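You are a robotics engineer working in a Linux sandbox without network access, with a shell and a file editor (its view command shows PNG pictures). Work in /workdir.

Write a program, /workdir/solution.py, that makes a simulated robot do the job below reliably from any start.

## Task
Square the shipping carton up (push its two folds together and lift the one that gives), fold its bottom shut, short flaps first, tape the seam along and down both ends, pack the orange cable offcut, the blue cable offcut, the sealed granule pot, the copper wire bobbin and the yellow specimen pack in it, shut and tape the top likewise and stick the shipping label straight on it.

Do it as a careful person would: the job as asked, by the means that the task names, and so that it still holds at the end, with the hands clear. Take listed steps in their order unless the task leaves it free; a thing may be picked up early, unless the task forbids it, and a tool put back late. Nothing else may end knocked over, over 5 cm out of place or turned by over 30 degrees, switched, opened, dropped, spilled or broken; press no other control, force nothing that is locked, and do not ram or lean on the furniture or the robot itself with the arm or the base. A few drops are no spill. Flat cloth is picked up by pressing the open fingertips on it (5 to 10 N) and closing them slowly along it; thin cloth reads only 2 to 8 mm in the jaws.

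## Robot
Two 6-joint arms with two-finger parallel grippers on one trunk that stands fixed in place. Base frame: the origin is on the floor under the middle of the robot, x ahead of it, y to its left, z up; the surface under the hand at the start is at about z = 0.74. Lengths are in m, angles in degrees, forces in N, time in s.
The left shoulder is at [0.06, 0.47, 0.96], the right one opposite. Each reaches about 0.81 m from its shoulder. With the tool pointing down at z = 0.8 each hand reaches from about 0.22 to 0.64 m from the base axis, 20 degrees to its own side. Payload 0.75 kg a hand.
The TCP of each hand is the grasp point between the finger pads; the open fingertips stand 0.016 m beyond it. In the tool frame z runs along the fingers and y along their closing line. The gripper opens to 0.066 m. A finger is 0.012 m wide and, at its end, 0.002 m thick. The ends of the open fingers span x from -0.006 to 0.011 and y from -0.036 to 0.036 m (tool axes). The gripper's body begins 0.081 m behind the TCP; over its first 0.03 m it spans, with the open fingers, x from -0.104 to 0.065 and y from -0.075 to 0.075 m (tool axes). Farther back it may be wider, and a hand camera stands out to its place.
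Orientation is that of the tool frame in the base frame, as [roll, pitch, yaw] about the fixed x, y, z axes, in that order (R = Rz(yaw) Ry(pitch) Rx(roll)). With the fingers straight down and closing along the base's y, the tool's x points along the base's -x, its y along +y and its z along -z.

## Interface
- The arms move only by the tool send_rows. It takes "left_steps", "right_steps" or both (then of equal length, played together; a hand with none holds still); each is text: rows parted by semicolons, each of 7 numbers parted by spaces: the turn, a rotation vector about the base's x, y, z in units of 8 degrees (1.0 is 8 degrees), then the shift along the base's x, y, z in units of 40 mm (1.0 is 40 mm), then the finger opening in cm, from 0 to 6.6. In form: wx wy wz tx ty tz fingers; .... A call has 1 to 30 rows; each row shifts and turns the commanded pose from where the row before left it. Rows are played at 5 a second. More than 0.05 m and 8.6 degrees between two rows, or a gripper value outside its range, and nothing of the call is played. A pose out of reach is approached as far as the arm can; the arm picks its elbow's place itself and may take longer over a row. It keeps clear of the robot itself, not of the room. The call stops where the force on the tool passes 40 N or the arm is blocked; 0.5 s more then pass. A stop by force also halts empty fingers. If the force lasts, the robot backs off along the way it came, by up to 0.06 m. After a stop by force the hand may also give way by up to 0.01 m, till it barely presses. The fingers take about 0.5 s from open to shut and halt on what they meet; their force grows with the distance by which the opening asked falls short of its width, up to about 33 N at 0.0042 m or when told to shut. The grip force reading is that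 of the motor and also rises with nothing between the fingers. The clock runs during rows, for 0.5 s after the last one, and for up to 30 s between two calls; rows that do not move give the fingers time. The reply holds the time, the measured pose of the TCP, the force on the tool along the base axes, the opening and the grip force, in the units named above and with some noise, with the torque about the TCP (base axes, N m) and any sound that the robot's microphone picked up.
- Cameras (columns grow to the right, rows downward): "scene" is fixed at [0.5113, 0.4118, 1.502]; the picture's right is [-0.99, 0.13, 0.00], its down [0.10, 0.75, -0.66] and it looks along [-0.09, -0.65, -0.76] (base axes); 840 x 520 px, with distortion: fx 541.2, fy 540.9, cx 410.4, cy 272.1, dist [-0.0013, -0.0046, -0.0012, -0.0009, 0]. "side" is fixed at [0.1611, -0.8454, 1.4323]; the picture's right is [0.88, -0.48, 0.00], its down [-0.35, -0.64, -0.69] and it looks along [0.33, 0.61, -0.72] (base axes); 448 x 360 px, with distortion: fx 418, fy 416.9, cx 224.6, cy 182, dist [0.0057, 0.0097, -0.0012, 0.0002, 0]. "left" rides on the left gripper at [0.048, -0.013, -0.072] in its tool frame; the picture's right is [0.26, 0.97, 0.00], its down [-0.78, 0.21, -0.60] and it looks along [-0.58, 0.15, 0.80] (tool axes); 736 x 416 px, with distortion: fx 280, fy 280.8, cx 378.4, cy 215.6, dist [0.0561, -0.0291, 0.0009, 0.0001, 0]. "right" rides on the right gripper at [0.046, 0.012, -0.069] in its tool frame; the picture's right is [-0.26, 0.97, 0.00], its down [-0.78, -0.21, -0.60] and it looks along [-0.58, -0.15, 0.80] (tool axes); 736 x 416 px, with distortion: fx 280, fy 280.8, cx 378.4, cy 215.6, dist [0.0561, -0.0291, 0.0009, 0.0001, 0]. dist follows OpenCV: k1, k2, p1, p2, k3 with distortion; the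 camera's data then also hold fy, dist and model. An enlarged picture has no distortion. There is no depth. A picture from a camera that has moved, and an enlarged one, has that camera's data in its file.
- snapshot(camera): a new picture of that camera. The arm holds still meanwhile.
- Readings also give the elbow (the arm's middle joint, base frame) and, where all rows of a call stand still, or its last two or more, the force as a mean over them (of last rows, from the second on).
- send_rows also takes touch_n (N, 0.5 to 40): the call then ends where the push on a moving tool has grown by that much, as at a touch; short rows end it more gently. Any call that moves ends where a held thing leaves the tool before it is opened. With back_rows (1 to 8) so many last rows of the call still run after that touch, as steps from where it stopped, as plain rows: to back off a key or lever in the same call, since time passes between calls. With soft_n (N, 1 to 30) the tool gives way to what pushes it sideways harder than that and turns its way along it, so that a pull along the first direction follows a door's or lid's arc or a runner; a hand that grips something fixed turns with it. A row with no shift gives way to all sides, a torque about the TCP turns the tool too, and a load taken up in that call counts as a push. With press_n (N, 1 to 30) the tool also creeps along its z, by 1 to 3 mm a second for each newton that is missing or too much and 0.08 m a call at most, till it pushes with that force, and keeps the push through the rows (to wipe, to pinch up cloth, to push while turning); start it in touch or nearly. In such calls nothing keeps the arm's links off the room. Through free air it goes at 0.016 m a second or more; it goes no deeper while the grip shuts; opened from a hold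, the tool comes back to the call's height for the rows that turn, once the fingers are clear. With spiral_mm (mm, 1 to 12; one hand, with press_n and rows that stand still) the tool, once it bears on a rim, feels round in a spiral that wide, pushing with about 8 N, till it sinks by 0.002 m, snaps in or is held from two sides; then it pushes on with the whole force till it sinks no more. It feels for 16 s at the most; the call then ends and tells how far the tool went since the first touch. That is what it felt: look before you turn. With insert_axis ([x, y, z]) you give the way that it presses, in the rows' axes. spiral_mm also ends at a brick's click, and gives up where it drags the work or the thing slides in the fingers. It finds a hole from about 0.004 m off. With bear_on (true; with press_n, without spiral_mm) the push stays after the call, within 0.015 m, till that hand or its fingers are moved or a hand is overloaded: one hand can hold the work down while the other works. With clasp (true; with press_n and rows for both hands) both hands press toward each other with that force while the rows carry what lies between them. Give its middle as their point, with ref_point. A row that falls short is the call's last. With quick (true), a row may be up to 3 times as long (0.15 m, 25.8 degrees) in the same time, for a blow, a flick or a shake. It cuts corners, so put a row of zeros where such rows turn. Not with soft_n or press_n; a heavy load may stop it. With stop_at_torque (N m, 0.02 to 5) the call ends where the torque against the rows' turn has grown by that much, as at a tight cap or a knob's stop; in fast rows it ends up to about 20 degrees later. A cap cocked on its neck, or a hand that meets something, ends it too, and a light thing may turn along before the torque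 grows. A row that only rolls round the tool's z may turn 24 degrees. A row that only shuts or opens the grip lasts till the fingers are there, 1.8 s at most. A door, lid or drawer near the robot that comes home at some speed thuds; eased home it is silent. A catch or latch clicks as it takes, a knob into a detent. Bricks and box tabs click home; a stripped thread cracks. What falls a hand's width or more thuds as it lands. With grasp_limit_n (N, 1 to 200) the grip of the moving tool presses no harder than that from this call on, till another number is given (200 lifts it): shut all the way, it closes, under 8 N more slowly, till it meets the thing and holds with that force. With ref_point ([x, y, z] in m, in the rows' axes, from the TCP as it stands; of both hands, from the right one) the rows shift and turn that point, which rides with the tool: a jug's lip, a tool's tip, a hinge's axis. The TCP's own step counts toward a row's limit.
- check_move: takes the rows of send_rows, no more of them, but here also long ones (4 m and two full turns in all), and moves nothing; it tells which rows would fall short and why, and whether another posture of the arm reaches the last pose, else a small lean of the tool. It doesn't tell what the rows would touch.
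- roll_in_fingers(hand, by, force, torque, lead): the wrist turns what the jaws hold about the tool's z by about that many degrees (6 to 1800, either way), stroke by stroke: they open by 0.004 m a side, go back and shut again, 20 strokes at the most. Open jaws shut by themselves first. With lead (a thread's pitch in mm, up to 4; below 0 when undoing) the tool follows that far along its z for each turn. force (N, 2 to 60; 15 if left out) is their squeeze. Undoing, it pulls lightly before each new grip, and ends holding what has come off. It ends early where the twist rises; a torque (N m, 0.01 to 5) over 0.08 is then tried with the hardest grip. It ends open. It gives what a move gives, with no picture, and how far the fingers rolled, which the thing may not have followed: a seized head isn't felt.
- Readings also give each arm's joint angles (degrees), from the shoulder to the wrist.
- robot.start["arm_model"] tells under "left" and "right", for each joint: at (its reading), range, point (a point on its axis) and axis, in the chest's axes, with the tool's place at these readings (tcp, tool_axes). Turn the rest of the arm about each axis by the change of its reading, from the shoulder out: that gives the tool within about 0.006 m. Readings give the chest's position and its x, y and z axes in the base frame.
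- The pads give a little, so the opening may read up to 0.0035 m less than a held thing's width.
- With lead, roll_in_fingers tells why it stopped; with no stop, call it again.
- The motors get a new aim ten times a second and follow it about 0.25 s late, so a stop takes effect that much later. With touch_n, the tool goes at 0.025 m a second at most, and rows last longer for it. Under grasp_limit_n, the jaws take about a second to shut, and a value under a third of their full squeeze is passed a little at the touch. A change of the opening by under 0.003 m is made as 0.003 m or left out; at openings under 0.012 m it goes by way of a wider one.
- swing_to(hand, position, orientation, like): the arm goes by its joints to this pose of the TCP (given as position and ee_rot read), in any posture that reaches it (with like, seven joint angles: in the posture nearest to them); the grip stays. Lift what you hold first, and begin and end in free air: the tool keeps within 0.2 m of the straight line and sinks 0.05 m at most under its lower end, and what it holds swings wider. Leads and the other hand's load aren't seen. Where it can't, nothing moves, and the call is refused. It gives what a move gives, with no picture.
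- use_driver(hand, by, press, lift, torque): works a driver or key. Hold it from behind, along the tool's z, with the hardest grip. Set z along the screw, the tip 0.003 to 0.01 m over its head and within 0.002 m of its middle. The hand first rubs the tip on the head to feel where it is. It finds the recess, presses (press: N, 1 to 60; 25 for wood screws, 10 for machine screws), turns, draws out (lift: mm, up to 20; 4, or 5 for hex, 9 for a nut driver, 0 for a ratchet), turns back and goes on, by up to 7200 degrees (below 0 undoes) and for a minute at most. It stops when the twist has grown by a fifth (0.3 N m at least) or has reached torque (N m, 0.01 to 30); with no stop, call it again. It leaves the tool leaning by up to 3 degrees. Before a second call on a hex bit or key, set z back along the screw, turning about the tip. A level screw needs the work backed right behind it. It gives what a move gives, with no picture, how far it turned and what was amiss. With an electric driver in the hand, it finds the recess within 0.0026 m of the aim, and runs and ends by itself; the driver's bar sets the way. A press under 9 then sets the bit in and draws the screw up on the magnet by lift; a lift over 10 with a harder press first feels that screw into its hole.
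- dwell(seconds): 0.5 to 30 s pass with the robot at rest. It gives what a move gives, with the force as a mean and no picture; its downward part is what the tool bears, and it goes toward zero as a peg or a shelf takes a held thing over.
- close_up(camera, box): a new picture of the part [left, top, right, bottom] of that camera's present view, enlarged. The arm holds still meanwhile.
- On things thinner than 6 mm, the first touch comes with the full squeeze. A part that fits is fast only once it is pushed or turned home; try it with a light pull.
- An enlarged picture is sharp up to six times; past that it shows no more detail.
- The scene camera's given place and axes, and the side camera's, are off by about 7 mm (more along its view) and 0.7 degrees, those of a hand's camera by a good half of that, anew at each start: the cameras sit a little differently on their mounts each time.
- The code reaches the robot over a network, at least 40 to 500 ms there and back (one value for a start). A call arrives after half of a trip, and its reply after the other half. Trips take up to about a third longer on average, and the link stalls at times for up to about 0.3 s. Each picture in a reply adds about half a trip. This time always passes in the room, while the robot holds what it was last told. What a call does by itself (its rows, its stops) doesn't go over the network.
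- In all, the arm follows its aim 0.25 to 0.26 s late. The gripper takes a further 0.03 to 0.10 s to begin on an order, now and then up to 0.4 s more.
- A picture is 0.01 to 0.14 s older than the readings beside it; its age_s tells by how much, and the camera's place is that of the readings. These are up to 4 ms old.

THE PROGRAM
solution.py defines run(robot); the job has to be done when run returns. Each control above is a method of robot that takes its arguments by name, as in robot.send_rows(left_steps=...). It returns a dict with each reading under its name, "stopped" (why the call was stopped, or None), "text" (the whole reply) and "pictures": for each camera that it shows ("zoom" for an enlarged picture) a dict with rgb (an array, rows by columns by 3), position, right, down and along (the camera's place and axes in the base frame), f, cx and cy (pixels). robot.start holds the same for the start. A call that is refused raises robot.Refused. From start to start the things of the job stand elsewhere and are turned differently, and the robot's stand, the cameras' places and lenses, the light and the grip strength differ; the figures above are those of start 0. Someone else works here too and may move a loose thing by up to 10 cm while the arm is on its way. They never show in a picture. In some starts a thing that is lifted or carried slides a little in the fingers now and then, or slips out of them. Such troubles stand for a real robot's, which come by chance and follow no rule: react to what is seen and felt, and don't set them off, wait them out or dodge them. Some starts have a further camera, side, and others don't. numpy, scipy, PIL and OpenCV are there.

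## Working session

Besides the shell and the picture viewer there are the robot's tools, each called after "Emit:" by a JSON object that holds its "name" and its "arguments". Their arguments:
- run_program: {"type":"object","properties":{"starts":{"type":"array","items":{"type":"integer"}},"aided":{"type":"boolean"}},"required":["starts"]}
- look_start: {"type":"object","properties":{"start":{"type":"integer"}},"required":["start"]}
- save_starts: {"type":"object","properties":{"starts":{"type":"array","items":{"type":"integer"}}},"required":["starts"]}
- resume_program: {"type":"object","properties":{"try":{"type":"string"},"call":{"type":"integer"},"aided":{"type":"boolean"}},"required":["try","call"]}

Start 0 reads:
time_s: 0.0
left_position: [0.289, 0.03, 1.0727]
left_ee_rot: [179.3, -0.3, 179.9]
left_contact_force: [-0.3, 0.8, -0.7]
left_moment: [-0.05, 0.02, -0.05]
left_finger_gap: 0.0659
left_grip_force: 0.1
left_joint angles: [62.5, 33.2, 0.0, 38.6, 0.0, 109.1, 62.4]
left_elbow: [0.1591, 0.28, 1.179]
right_position: [0.432, -0.4185, 1.0646]
right_ee_rot: [-179.8, -0.5, -180.0]
right_contact_force: [0.5, -0.1, -0.6]
right_moment: [0.04, 0.05, -0.01]
right_finger_gap: 0.0659
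right_grip_force: 0.1
right_joint angles: [8.0, 3.4, 0.0, 85.0, -0.1, 92.2, 7.9]
right_elbow: [0.1369, -0.459, 1.2562]
chest position: [0.0, -0.0001, 0.96]
chest axes: [[1.0, 0.0, 0.0], [0.0, 1.0, 0.0], [0.0, 0.0, 1.0]]
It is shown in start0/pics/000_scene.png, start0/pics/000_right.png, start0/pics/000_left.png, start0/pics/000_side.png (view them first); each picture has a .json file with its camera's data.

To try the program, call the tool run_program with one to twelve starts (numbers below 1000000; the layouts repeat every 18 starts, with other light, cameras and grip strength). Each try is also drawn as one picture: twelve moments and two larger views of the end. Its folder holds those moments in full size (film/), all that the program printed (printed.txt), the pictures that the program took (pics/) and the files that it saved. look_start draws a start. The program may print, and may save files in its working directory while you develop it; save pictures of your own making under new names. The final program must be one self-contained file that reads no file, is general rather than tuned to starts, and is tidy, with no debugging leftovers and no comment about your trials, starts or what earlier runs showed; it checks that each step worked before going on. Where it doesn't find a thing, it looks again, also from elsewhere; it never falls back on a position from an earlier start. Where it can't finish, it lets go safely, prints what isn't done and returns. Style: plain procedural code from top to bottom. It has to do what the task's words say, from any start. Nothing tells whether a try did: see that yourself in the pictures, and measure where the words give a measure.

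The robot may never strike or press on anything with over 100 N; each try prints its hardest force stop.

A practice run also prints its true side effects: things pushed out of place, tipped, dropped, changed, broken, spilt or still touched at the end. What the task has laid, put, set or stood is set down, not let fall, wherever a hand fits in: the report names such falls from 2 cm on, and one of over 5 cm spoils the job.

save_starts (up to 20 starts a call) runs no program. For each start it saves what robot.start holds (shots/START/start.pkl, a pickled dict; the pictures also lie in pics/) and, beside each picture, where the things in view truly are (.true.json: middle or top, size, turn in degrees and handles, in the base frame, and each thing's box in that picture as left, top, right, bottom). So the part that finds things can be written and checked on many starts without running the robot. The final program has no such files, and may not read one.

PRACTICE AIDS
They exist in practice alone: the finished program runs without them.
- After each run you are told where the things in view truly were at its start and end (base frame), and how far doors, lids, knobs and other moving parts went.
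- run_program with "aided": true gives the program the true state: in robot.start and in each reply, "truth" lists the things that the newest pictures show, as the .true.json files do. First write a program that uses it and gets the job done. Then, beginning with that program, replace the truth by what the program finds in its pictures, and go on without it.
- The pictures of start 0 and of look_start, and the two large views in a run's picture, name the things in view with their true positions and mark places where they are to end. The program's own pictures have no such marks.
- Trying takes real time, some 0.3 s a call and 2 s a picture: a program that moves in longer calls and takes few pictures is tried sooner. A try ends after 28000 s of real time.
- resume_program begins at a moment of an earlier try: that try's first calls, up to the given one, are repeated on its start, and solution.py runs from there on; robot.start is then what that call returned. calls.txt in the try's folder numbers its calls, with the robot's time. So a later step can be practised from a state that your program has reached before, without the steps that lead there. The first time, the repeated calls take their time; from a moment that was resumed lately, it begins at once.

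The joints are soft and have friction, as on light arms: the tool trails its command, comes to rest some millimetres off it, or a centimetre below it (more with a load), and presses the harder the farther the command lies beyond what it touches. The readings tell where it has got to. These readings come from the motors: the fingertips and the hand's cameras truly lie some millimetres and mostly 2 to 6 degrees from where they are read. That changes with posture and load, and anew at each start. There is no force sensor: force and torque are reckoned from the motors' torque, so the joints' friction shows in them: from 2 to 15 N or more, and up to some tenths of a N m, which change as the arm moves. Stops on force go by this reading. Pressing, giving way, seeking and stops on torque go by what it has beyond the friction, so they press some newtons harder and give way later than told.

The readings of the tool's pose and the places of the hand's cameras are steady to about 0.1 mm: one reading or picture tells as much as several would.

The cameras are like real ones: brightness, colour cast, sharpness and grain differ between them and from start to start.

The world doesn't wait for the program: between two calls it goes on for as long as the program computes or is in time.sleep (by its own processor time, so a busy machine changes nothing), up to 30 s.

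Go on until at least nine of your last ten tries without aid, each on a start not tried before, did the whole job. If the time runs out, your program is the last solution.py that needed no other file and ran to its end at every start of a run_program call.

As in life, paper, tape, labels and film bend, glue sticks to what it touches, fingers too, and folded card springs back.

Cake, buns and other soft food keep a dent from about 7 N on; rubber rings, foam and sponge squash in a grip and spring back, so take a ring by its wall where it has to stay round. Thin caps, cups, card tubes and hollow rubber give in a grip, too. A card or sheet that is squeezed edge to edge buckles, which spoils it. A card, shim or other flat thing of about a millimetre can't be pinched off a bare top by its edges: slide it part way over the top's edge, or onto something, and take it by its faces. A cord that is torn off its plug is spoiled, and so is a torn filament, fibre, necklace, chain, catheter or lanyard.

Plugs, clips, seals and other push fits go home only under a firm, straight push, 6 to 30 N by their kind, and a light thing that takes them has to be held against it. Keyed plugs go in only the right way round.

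```bash
cd /workdir; ls -laR . | head -50; nproc; free -g; python3 -V
```

```text
.:
total 16
drwxr-xr-x  4 agent agent 4096 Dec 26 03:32 .
drwxr-xr-x 22 root  root  4096 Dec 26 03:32 ..
drwxr-xr-x  2 agent agent 4096 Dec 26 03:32 pics
drwxr-xr-x  3 agent agent 4096 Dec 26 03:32 start0

./pics:
total 8
drwxr-xr-x 2 agent agent 4096 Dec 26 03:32 .
drwxr-xr-x 4 agent agent 4096 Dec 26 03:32 ..

./start0:
total 12
drwxr-xr-x 3 agent agent 4096 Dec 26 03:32 .
drwxr-xr-x 4 agent agent 4096 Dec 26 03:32 ..
drwxr-xr-x 2 agent agent 4096 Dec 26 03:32 pics

./start0/pics:
total 1520
drwxr-xr-x 2 agent agent   4096 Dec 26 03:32 .
drwxr-xr-x 3 agent agent   4096 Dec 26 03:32 ..
-rw-r--r-- 1 agent agent    274 Jan  1  1970 000_left.json
-rw-r--r-- 1 agent agent 382042 Jan  1  1970 000_left.png
-rw-r--r-- 1 agent agent    279 Jan  1  1970 000_right.json
-rw-r--r-- 1 agent agent 356248 Jan  1  1970 000_right.png
-rw-r--r-- 1 agent agent    278 Jan  1  1970 000_scene.json
-rw-r--r-- 1 agent agent 517229 Jan  1  1970 000_scene.png
-rw-r--r-- 1 agent agent    276 Jan  1  1970 000_side.json
-rw-r--r-- 1 agent agent 267961 Jan  1  1970 000_side.png
2
               total        used        free      shared  buff/cache   available
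Mem:               3           0           3           0           0           3
Swap:              0           0           0
Python 3.13.15
```

View /workdir/start0/pics/000_scene.png

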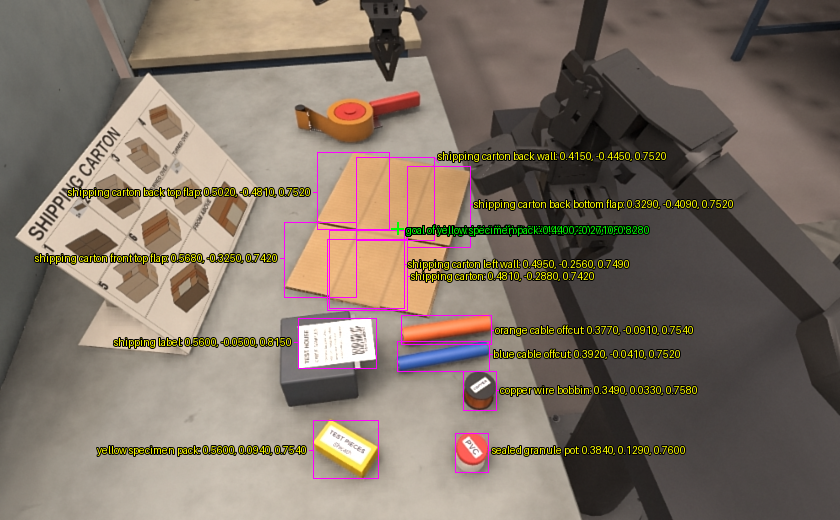

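View /workdir/start0/pics/000_right.png

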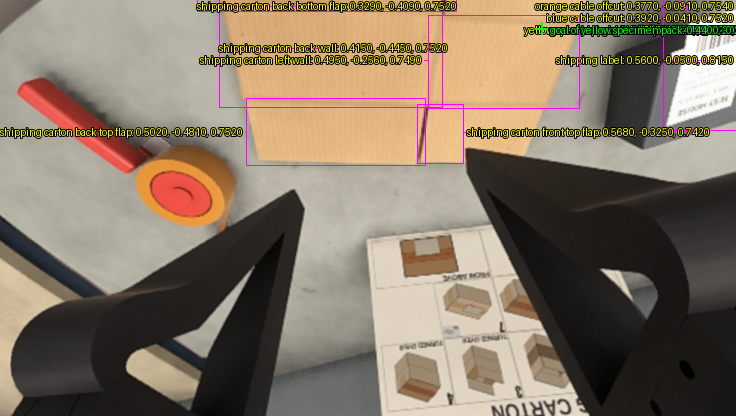

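View /workdir/start0/pics/000_left.png

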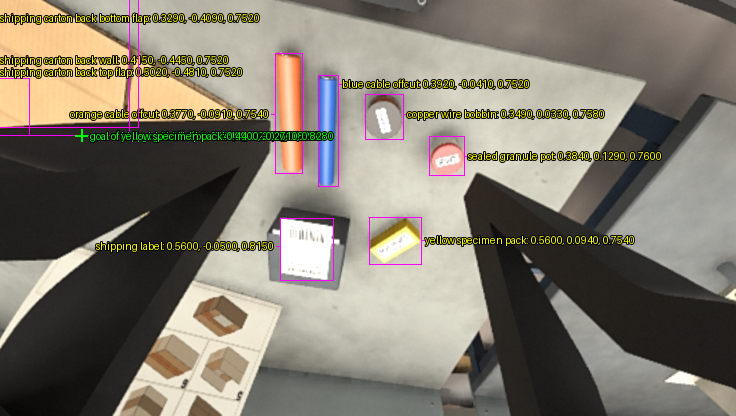

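View /workdir/start0/pics/000_side.png

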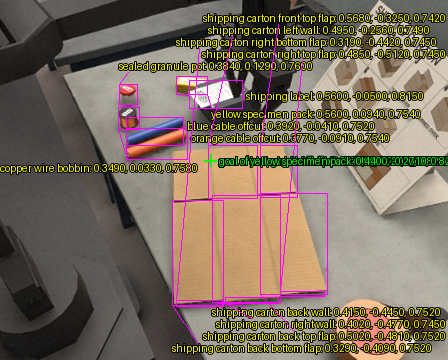

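Emit:
{"name": "save_starts", "arguments": {"starts": [0,1,2,3,4,5,6,7,8,9,10,11,12,13,14,15,16,17]}}

```text
shots/0: start.pkl, pics/000_scene.true.json, pics/000_right.true.json, pics/000_left.true.json, pics/000_side.true.json
shots/1: start.pkl, pics/000_scene.true.json, pics/000_right.true.json, pics/000_left.true.json, pics/000_side.true.json
shots/2: start.pkl, pics/000_scene.true.json, pics/000_right.true.json, pics/000_left.true.json, pics/000_side.true.json
shots/3: start.pkl, pics/000_scene.true.json, pics/000_right.true.json, pics/000_left.true.json, pics/000_side.true.json
shots/4: start.pkl, pics/000_scene.true.json, pics/000_right.true.json, pics/000_left.true.json, pics/000_side.true.json
shots/5: start.pkl, pics/000_scene.true.json, pics/000_right.true.json, pics/000_left.true.json, pics/000_side.true.json
shots/6: start.pkl, pics/000_scene.true.json, pics/000_right.true.json, pics/000_left.true.json, pics/000_side.true.json
shots/7: start.pkl, pics/000_scene.true.json, pics/000_right.true.json, pics/000_left.true.json, pics/000_side.true.json
shots/8: start.pkl, pics/000_scene.true.json, pics/000_right.true.json, pics/000_left.true.json, pics/000_side.true.json
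shots/9: start.pkl, pics/000_scene.true.json, pics/000_right.true.json, pics/000_left.true.json, pics/000_side.true.json
shots/10: start.pkl, pics/000_scene.true.json, pics/000_right.true.json, pics/000_left.true.json, pics/000_side.true.json
shots/11: start.pkl, pics/000_scene.true.json, pics/000_right.true.json, pics/000_left.true.json, pics/000_side.true.json
shots/12: start.pkl, pics/000_scene.true.json, pics/000_right.true.json, pics/000_left.true.json, pics/000_side.true.json
shots/13: start.pkl, pics/000_scene.true.json, pics/000_right.true.json, pics/000_left.true.json, pics/000_side.true.json
shots/14: start.pkl, pics/000_scene.true.json, pics/000_right.true.json, pics/000_left.true.json, pics/000_side.true.json
shots/15: start.pkl, pics/000_scene.true.json, pics/000_right.true.json, pics/000_left.true.json, pics/000_side.true.json
shots/16: start.pkl, pics/000_scene.true.json, pics/000_right.true.json, pics/000_left.true.json, pics/000_side.true.json
shots/17: start.pkl, pics/000_scene.true.json, pics/000_right.true.json, pics/000_left.true.json, pics/000_side.true.json
```

```bash
cd /workdir; cat start0/pics/*.json; ls -R shots | head -40; pip list 2>/dev/null
```

```text
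{"position": [0.2408, 0.0162, 1.1453], "right": [-0.2559, 0.9666, 0.014], "down": [0.7792, 0.1977, 0.5947], "along": [0.5721, 0.163, -0.8038], "f": 280.0, "cx": 378.4, "cy": 215.6, "fy": 280.8, "dist": [0.0561, -0.0291, 0.0009, 0.0001, 0], "model": "radial", "age_s": 0.027}{"position": [0.3858, -0.4056, 1.1328], "right": [0.2545, 0.9671, -0.0056], "down": [0.7811, -0.2022, 0.5908], "along": [0.5702, -0.1547, -0.8069], "f": 280.0, "cx": 378.4, "cy": 215.6, "fy": 280.8, "dist": [0.0561, -0.0291, 0.0009, 0.0001, 0], "model": "radial", "age_s": 0.037}{"position": [0.5113, 0.4118, 1.502], "right": [-0.9909, 0.1347, 0.0], "down": [0.1018, 0.7483, -0.6555], "along": [-0.0883, -0.6495, -0.7552], "f": 541.2, "cx": 410.4, "cy": 272.1, "fy": 540.9, "dist": [-0.0013, -0.0046, -0.0012, -0.0009, 0], "model": "radial", "age_s": 0.067}{"position": [0.1611, -0.8454, 1.4323], "right": [0.8784, -0.478, 0.0], "down": [-0.3459, -0.6357, -0.6901], "along": [0.3299, 0.6062, -0.7237], "f": 418.0, "cx": 224.6, "cy": 182.0, "fy": 416.9, "dist": [0.0057, 0.0097, -0.0012, 0.0002, 0], "model": "radial", "age_s": 0.067}shots:
0
1
10
11
12
13
14
15
16
17
2
3
4
5
6
7
8
9

shots/0:
pics
start.pkl

shots/0/pics:
000_left.json
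000_left.png
000_left.true.json
000_right.json
000_right.png
000_right.true.json
000_scene.json
000_scene.png
000_scene.true.json
000_side.json
000_side.png
000_side.true.json

shots/1:
pics
```

```bash
cd /workdir; cat shots/0/pics/000_scene.true.json; echo; python3 -c "
import pickle,numpy as np
s=pickle.load(open('shots/0/start.pkl','rb'))
for k,v in s.items():
    if k=='pictures':
        for c,p in v.items(): print(c,{a:(b if a!='rgb' else b.shape) for a,b in p.items()})
    else: print(k,':',v)
"; python3 -c "
import cv2,scipy,PIL,numpy; print(cv2.__version__,scipy.__version__,PIL.__version__,numpy.__version__)"; python3 -c "import matplotlib"; python3 -c "import mujoco"; python3 -c "import sklearn"; which gcc g++ cc; df -h /workdir
```

```text
{"time_s": 0.0, "things": [{"name": "shipping carton", "centre": [0.481, -0.288, 0.742], "size": [0.24, 0.101, 0.004], "yaw": -113.0, "tilt": 0, "foot_top_z": [0.74, 0.743], "box": [327, 239, 407, 310]}, {"name": "orange cable offcut", "centre": [0.377, -0.091, 0.754], "size": [0.15, 0.03, 0.028], "yaw": 2.0, "tilt": 0, "foot_top_z": [0.74, 0.768], "box": [401, 315, 491, 344]}, {"name": "shipping carton inside", "top": [0.44, -0.271, 0.828], "size": [0.228, 0.158], "yaw": -113.0}, {"name": "blue cable offcut", "centre": [0.392, -0.041, 0.752], "size": [0.15, 0.026, 0.024], "yaw": 3.0, "tilt": 0, "foot_top_z": [0.74, 0.764], "box": [397, 341, 489, 371]}, {"name": "sealed granule pot", "centre": [0.384, 0.129, 0.76], "size": [0.044, 0.044, 0.04], "yaw": 117.0, "tilt": 0, "foot_top_z": [0.74, 0.78], "box": [455, 433, 488, 472]}, {"name": "copper wire bobbin", "centre": [0.349, 0.033, 0.758], "size": [0.048, 0.048, 0.036], "yaw": -153.0, "tilt": 0, "foot_top_z": [0.74, 0.776], "box": [463, 371, 496, 410]}, {"name": "yellow specimen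 pack", "centre": [0.56, 0.094, 0.754], "size": [0.042, 0.084, 0.028], "yaw": -129.0, "tilt": 0, "foot_top_z": [0.74, 0.768], "box": [313, 420, 378, 478]}, {"name": "shipping label", "centre": [0.56, -0.05, 0.815], "size": [0.076, 0.114, 0.0], "yaw": -90.0, "tilt": 0, "foot_top_z": [0.814, 0.816], "box": [298, 318, 376, 368]}, {"name": "shipping carton back wall", "centre": [0.415, -0.445, 0.752], "moves": "turns", "axis": [-0.92, 0.39, 0.0], "pivot": [0.369, -0.555, 0.75], "now": 178.0, "shut_open": [90.0, 0.0], "box": [356, 157, 434, 240]}, {"name": "shipping carton right wall", "centre": [0.402, -0.477, 0.745], "moves": "turns", "axis": [-0.92, 0.39, 0.0], "pivot": [0.435, -0.399, 0.743], "now": 2.0, "shut_open": [90.0, 0.0]}, {"name": "shipping carton back top flap", "centre": [0.502, -0.481, 0.752], "handles": [[0.534, -0.495, 0.752]], "moves": "turns", "axis": [0.39, 0.92, 0.0], "pivot": [0.462, -0.464, 0.752], "now": 0.0, "shut_open": [90.0, 0.0], "box": [317, 152, 389, 229]}, {"name": "shipping carton back bottom flap", "centre": [0.329, -0.409, 0.752], "handles": [[0.282, -0.431, 0.752]], "moves": "turns", "axis": [-0.39, -0.92, 0.0], "pivot": [0.369, -0.425, 0.752], "now": 0.0, "shut_open": [90.0, 0.0], "box": [407, 166, 470, 247]}, {"name": "shipping carton right top flap", "centre": [0.485, -0.512, 0.745], "handles": [[0.517, -0.526, 0.745]], "moves": "turns", "axis": [-0.39, -0.92, 0.03], "pivot": [0.445, -0.495, 0.745], "now": -0.0, "shut_open": [90.0, 0.0]}, {"name": "shipping carton right bottom flap", "centre": [0.319, -0.442, 0.745], "handles": [[0.297, -0.404, 0.744]], "moves": "turns", "axis": [0.39, 0.92, -0.03], "pivot": [0.359, -0.459, 0.745], "now": -0.0, "shut_open": [90.0, 0.0]}, {"name": "shipping carton left wall", "centre": [0.495, -0.256, 0.749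], "moves": "turns", "axis": [-0.92, 0.39, 0.0], "pivot": [0.462, -0.334, 0.75], "now": 2.0, "shut_open": [90.0, 0.0], "box": [329, 230, 404, 308]}, {"name": "shipping carton front top flap", "centre": [0.568, -0.325, 0.742], "handles": [[0.6, -0.338, 0.742]], "moves": "turns", "axis": [-0.39, -0.92, 0.0], "pivot": [0.528, -0.308, 0.742], "now": 0.0, "shut_open": [90.0, 0.0], "box": [284, 222, 356, 297]}]}
stopped : None
text : time_s: 0.0
left_position: [0.289, 0.03, 1.0727]
left_ee_rot: [179.3, -0.3, 179.9]
left_contact_force: [-0.3, 0.8, -0.7]
left_moment: [-0.05, 0.02, -0.05]
left_finger_gap: 0.0659
left_grip_force: 0.1
left_joint angles: [62.5, 33.2, 0.0, 38.6, 0.0, 109.1, 62.4]
left_elbow: [0.1591, 0.28, 1.179]
right_position: [0.432, -0.4185, 1.0646]
right_ee_rot: [-179.8, -0.5, -180.0]
right_contact_force: [0.5, -0.1, -0.6]
right_moment: [0.04, 0.05, -0.01]
right_finger_gap: 0.0659
right_grip_force: 0.1
right_joint angles: [8.0, 3.4, 0.0, 85.0, -0.1, 92.2, 7.9]
right_elbow: [0.1369, -0.459, 1.2562]
chest position: [0.0, -0.0001, 0.96]
chest axes: [[1.0, 0.0, 0.0], [0.0, 1.0, 0.0], [0.0, 0.0, 1.0]]
time_s : 0.0
left_position : [0.289, 0.03, 1.0727]
left_ee_rot : [179.3, -0.3, 179.9]
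left_contact_force : [-0.3, 0.8, -0.7]
left_moment : [-0.05, 0.02, -0.05]
left_finger_gap : 0.0659
left_grip_force : 0.1
left_joint angles : [62.5, 33.2, 0.0, 38.6, 0.0, 109.1, 62.4]
left_elbow : [0.1591, 0.28, 1.179]
right_position : [0.432, -0.4185, 1.0646]
right_ee_rot : [-179.8, -0.5, -180.0]
right_contact_force : [0.5, -0.1, -0.6]
right_moment : [0.04, 0.05, -0.01]
right_finger_gap : 0.0659
right_grip_force : 0.1
right_joint angles : [8.0, 3.4, 0.0, 85.0, -0.1, 92.2, 7.9]
right_elbow : [0.1369, -0.459, 1.2562]
chest position : [0.0, -0.0001, 0.96]
chest axes : [[1.0, 0.0, 0.0], [0.0, 1.0, 0.0], [0.0, 0.0, 1.0]]
scene {'position': array([0.5113, 0.4118, 1.502 ]), 'right': array([-0.9909,  0.1347,  0.    ]), 'down': array([ 0.1018,  0.7483, -0.6555]), 'along': array([-0.0883, -0.6495, -0.7552]), 'f': 541.2, 'cx': 410.4, 'cy': 272.1, 'fy': 540.9, 'dist': array([-0.0013, -0.0046, -0.0012, -0.0009,  0.    ]), 'model': 'radial', 'age_s': 0.067, 'rgb': (520, 840, 3)}
right {'position': array([ 0.3858, -0.4056,  1.1328]), 'right': array([ 0.2545,  0.9671, -0.0056]), 'down': array([ 0.7811, -0.2022,  0.5908]), 'along': array([ 0.5702, -0.1547, -0.8069]), 'f': 280.0, 'cx': 378.4, 'cy': 215.6, 'fy': 280.8, 'dist': array([ 0.0561, -0.0291,  0.0009,  0.0001,  0.    ]), 'model': 'radial', 'age_s': 0.037, 'rgb': (416, 736, 3)}
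left {'position': array([0.2408, 0.0162, 1.1453]), 'right': array([-0.2559,  0.9666,  0.014 ]), 'down': array([0.7792, 0.1977, 0.5947]), 'along': array([ 0.5721,  0.163 , -0.8038]), 'f': 280.0, 'cx': 378.4, 'cy': 215.6, 'fy': 280.8, 'dist': array([ 0.0561, -0.0291,  0.0009,  0.0001,  0.    ]), 'model': 'radial', 'age_s': 0.027, 'rgb': (416, 736, 3)}
side {'position': array([ 0.1611, -0.8454,  1.4323]), 'right': array([ 0.8784, -0.478 ,  0.    ]), 'down': array([-0.3459, -0.6357, -0.6901]), 'along': array([ 0.3299,  0.6062, -0.7237]), 'f': 418.0, 'cx': 224.6, 'cy': 182.0, 'fy': 416.9, 'dist': array([ 0.0057,  0.0097, -0.0012,  0.0002,  0.    ]), 'model': 'radial', 'age_s': 0.067, 'rgb': (360, 448, 3)}
arm_model : {'left': {'at': [62.52, 33.17, 0.0, 38.58, -0.01, 109.07, 62.41], 'range': [[-175.0, 175.0], [-104.0, 70.0], [0.0, 0.0], [2.0, 178.0], [-175.0, 175.0], [-105.0, 126.0], [-175.0, 175.0]], 'point': [[0.06, 0.47, -0.048], [0.06, 0.47, 0.0], [0.06, 0.47, 0.0], [0.1587, 0.2802, 0.2185], [0.2464, 0.1116, 0.2812], [0.2902, 0.0274, 0.3125], [0.2895, 0.0287, 0.2078]], 'axis': [[0.0, 0.0, -1.0], [0.8872, 0.4614, 0.0], [0.0, 0.0, 0.0], [0.8872, 0.4614, 0.0], [-0.4381, 0.8426, -0.3132], [0.8872, 0.4614, 0.0002], [0.0064, -0.0127, 0.9999]], 'slides': [False, False, False, False, False, False, False], 'tcp': [0.289, 0.0299, 0.1128], 'tool_axes': [[-1.0, 0.0012, 0.0057], [0.0013, 0.9999, 0.0127], [-0.0056, 0.0127, -0.9999]]}, 'right': {'at': [7.97, 3.42, 0.0, 84.96, -0.13, 92.16, 7.9], 'range': [[-175.0, 175.0], [-104.0, 70.0], [0.0, 0.0], [2.0, 178.0], [-175.0, 175.0], [-105.0, 126.0], [-175.0, 175.0]], 'point': [[0.06, -0.47, -0.0481], [0.06, -0.47, 0.0], [0.06, -0.47, 0.0], [0.1366, -0.4593, 0.2959], [0.3346, -0.4316, 0.3015], [0.4336, -0.4177, 0.3043], [0.4327, -0.4181, 0.1996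]], 'axis': [[0.0, 0.0, 1.0], [-0.1386, 0.9904, 0.0], [0.0, 0.0, 0.0], [-0.1386, 0.9904, 0.0], [0.99, 0.1385, 0.0281], [-0.1385, 0.9904, -0.0023], [-0.0091, -0.0036, -1.0]], 'slides': [False, False, False, False, False, False, False], 'tcp': [0.4319, -0.4184, 0.1046], 'tool_axes': [[-1.0, -0.0003, 0.0083], [-0.0004, 1.0, -0.0036], [-0.0083, -0.0036, -1.0]]}}
4.12.0 1.16.1 12.3.0 2.3.5
Filesystem      Size  Used Avail Use% Mounted on
/dev/vda        252G  1.4G   80G   2% /Traceback (most recent call last):
  File "<string>", line 1, in <module>
    import matplotlib
ModuleNotFoundError: No module named 'matplotlib'
Traceback (most recent call last):
  File "<string>", line 1, in <module>
    import sklearn
ModuleNotFoundError: No module named 'sklearn'
which: no gcc in (/usr/local/sbin:/usr/local/bin:/usr/sbin:/usr/bin:/sbin:/bin)
which: no g++ in (/usr/local/sbin:/usr/local/bin:/usr/sbin:/usr/bin:/sbin:/bin)
which: no cc in (/usr/local/sbin:/usr/local/bin:/usr/sbin:/usr/bin:/sbin:/bin)
```

```bash
cd /workdir; python3 -c "
import cv2,numpy as np
for k in range(3):
    ims=[cv2.imread(f'shots/{i}/pics/000_scene.png') for i in range(6*k,6*k+6)]
    print([i.shape for i in ims])
    ims=[cv2.resize(i,(840,520)) for i in ims]
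    for j,i in enumerate(ims): cv2.putText(i,str(6*k+j),(10,30),0,1,(0,255,0),2)
    cv2.imwrite(f'/tmp/m{k}.png',np.vstack([np.hstack(ims[2*r:2*r+2]) for r in range(3)]))
"
```

```text
[(520, 840, 3), (520, 840, 3), (520, 840, 3), (520, 840, 3), (520, 840, 3), (520, 840, 3)]
[(520, 840, 3), (520, 840, 3), (520, 840, 3), (520, 840, 3), (520, 840, 3), (520, 840, 3)]
[(520, 840, 3), (520, 840, 3), (520, 840, 3), (520, 840, 3), (520, 840, 3), (520, 840, 3)]
```

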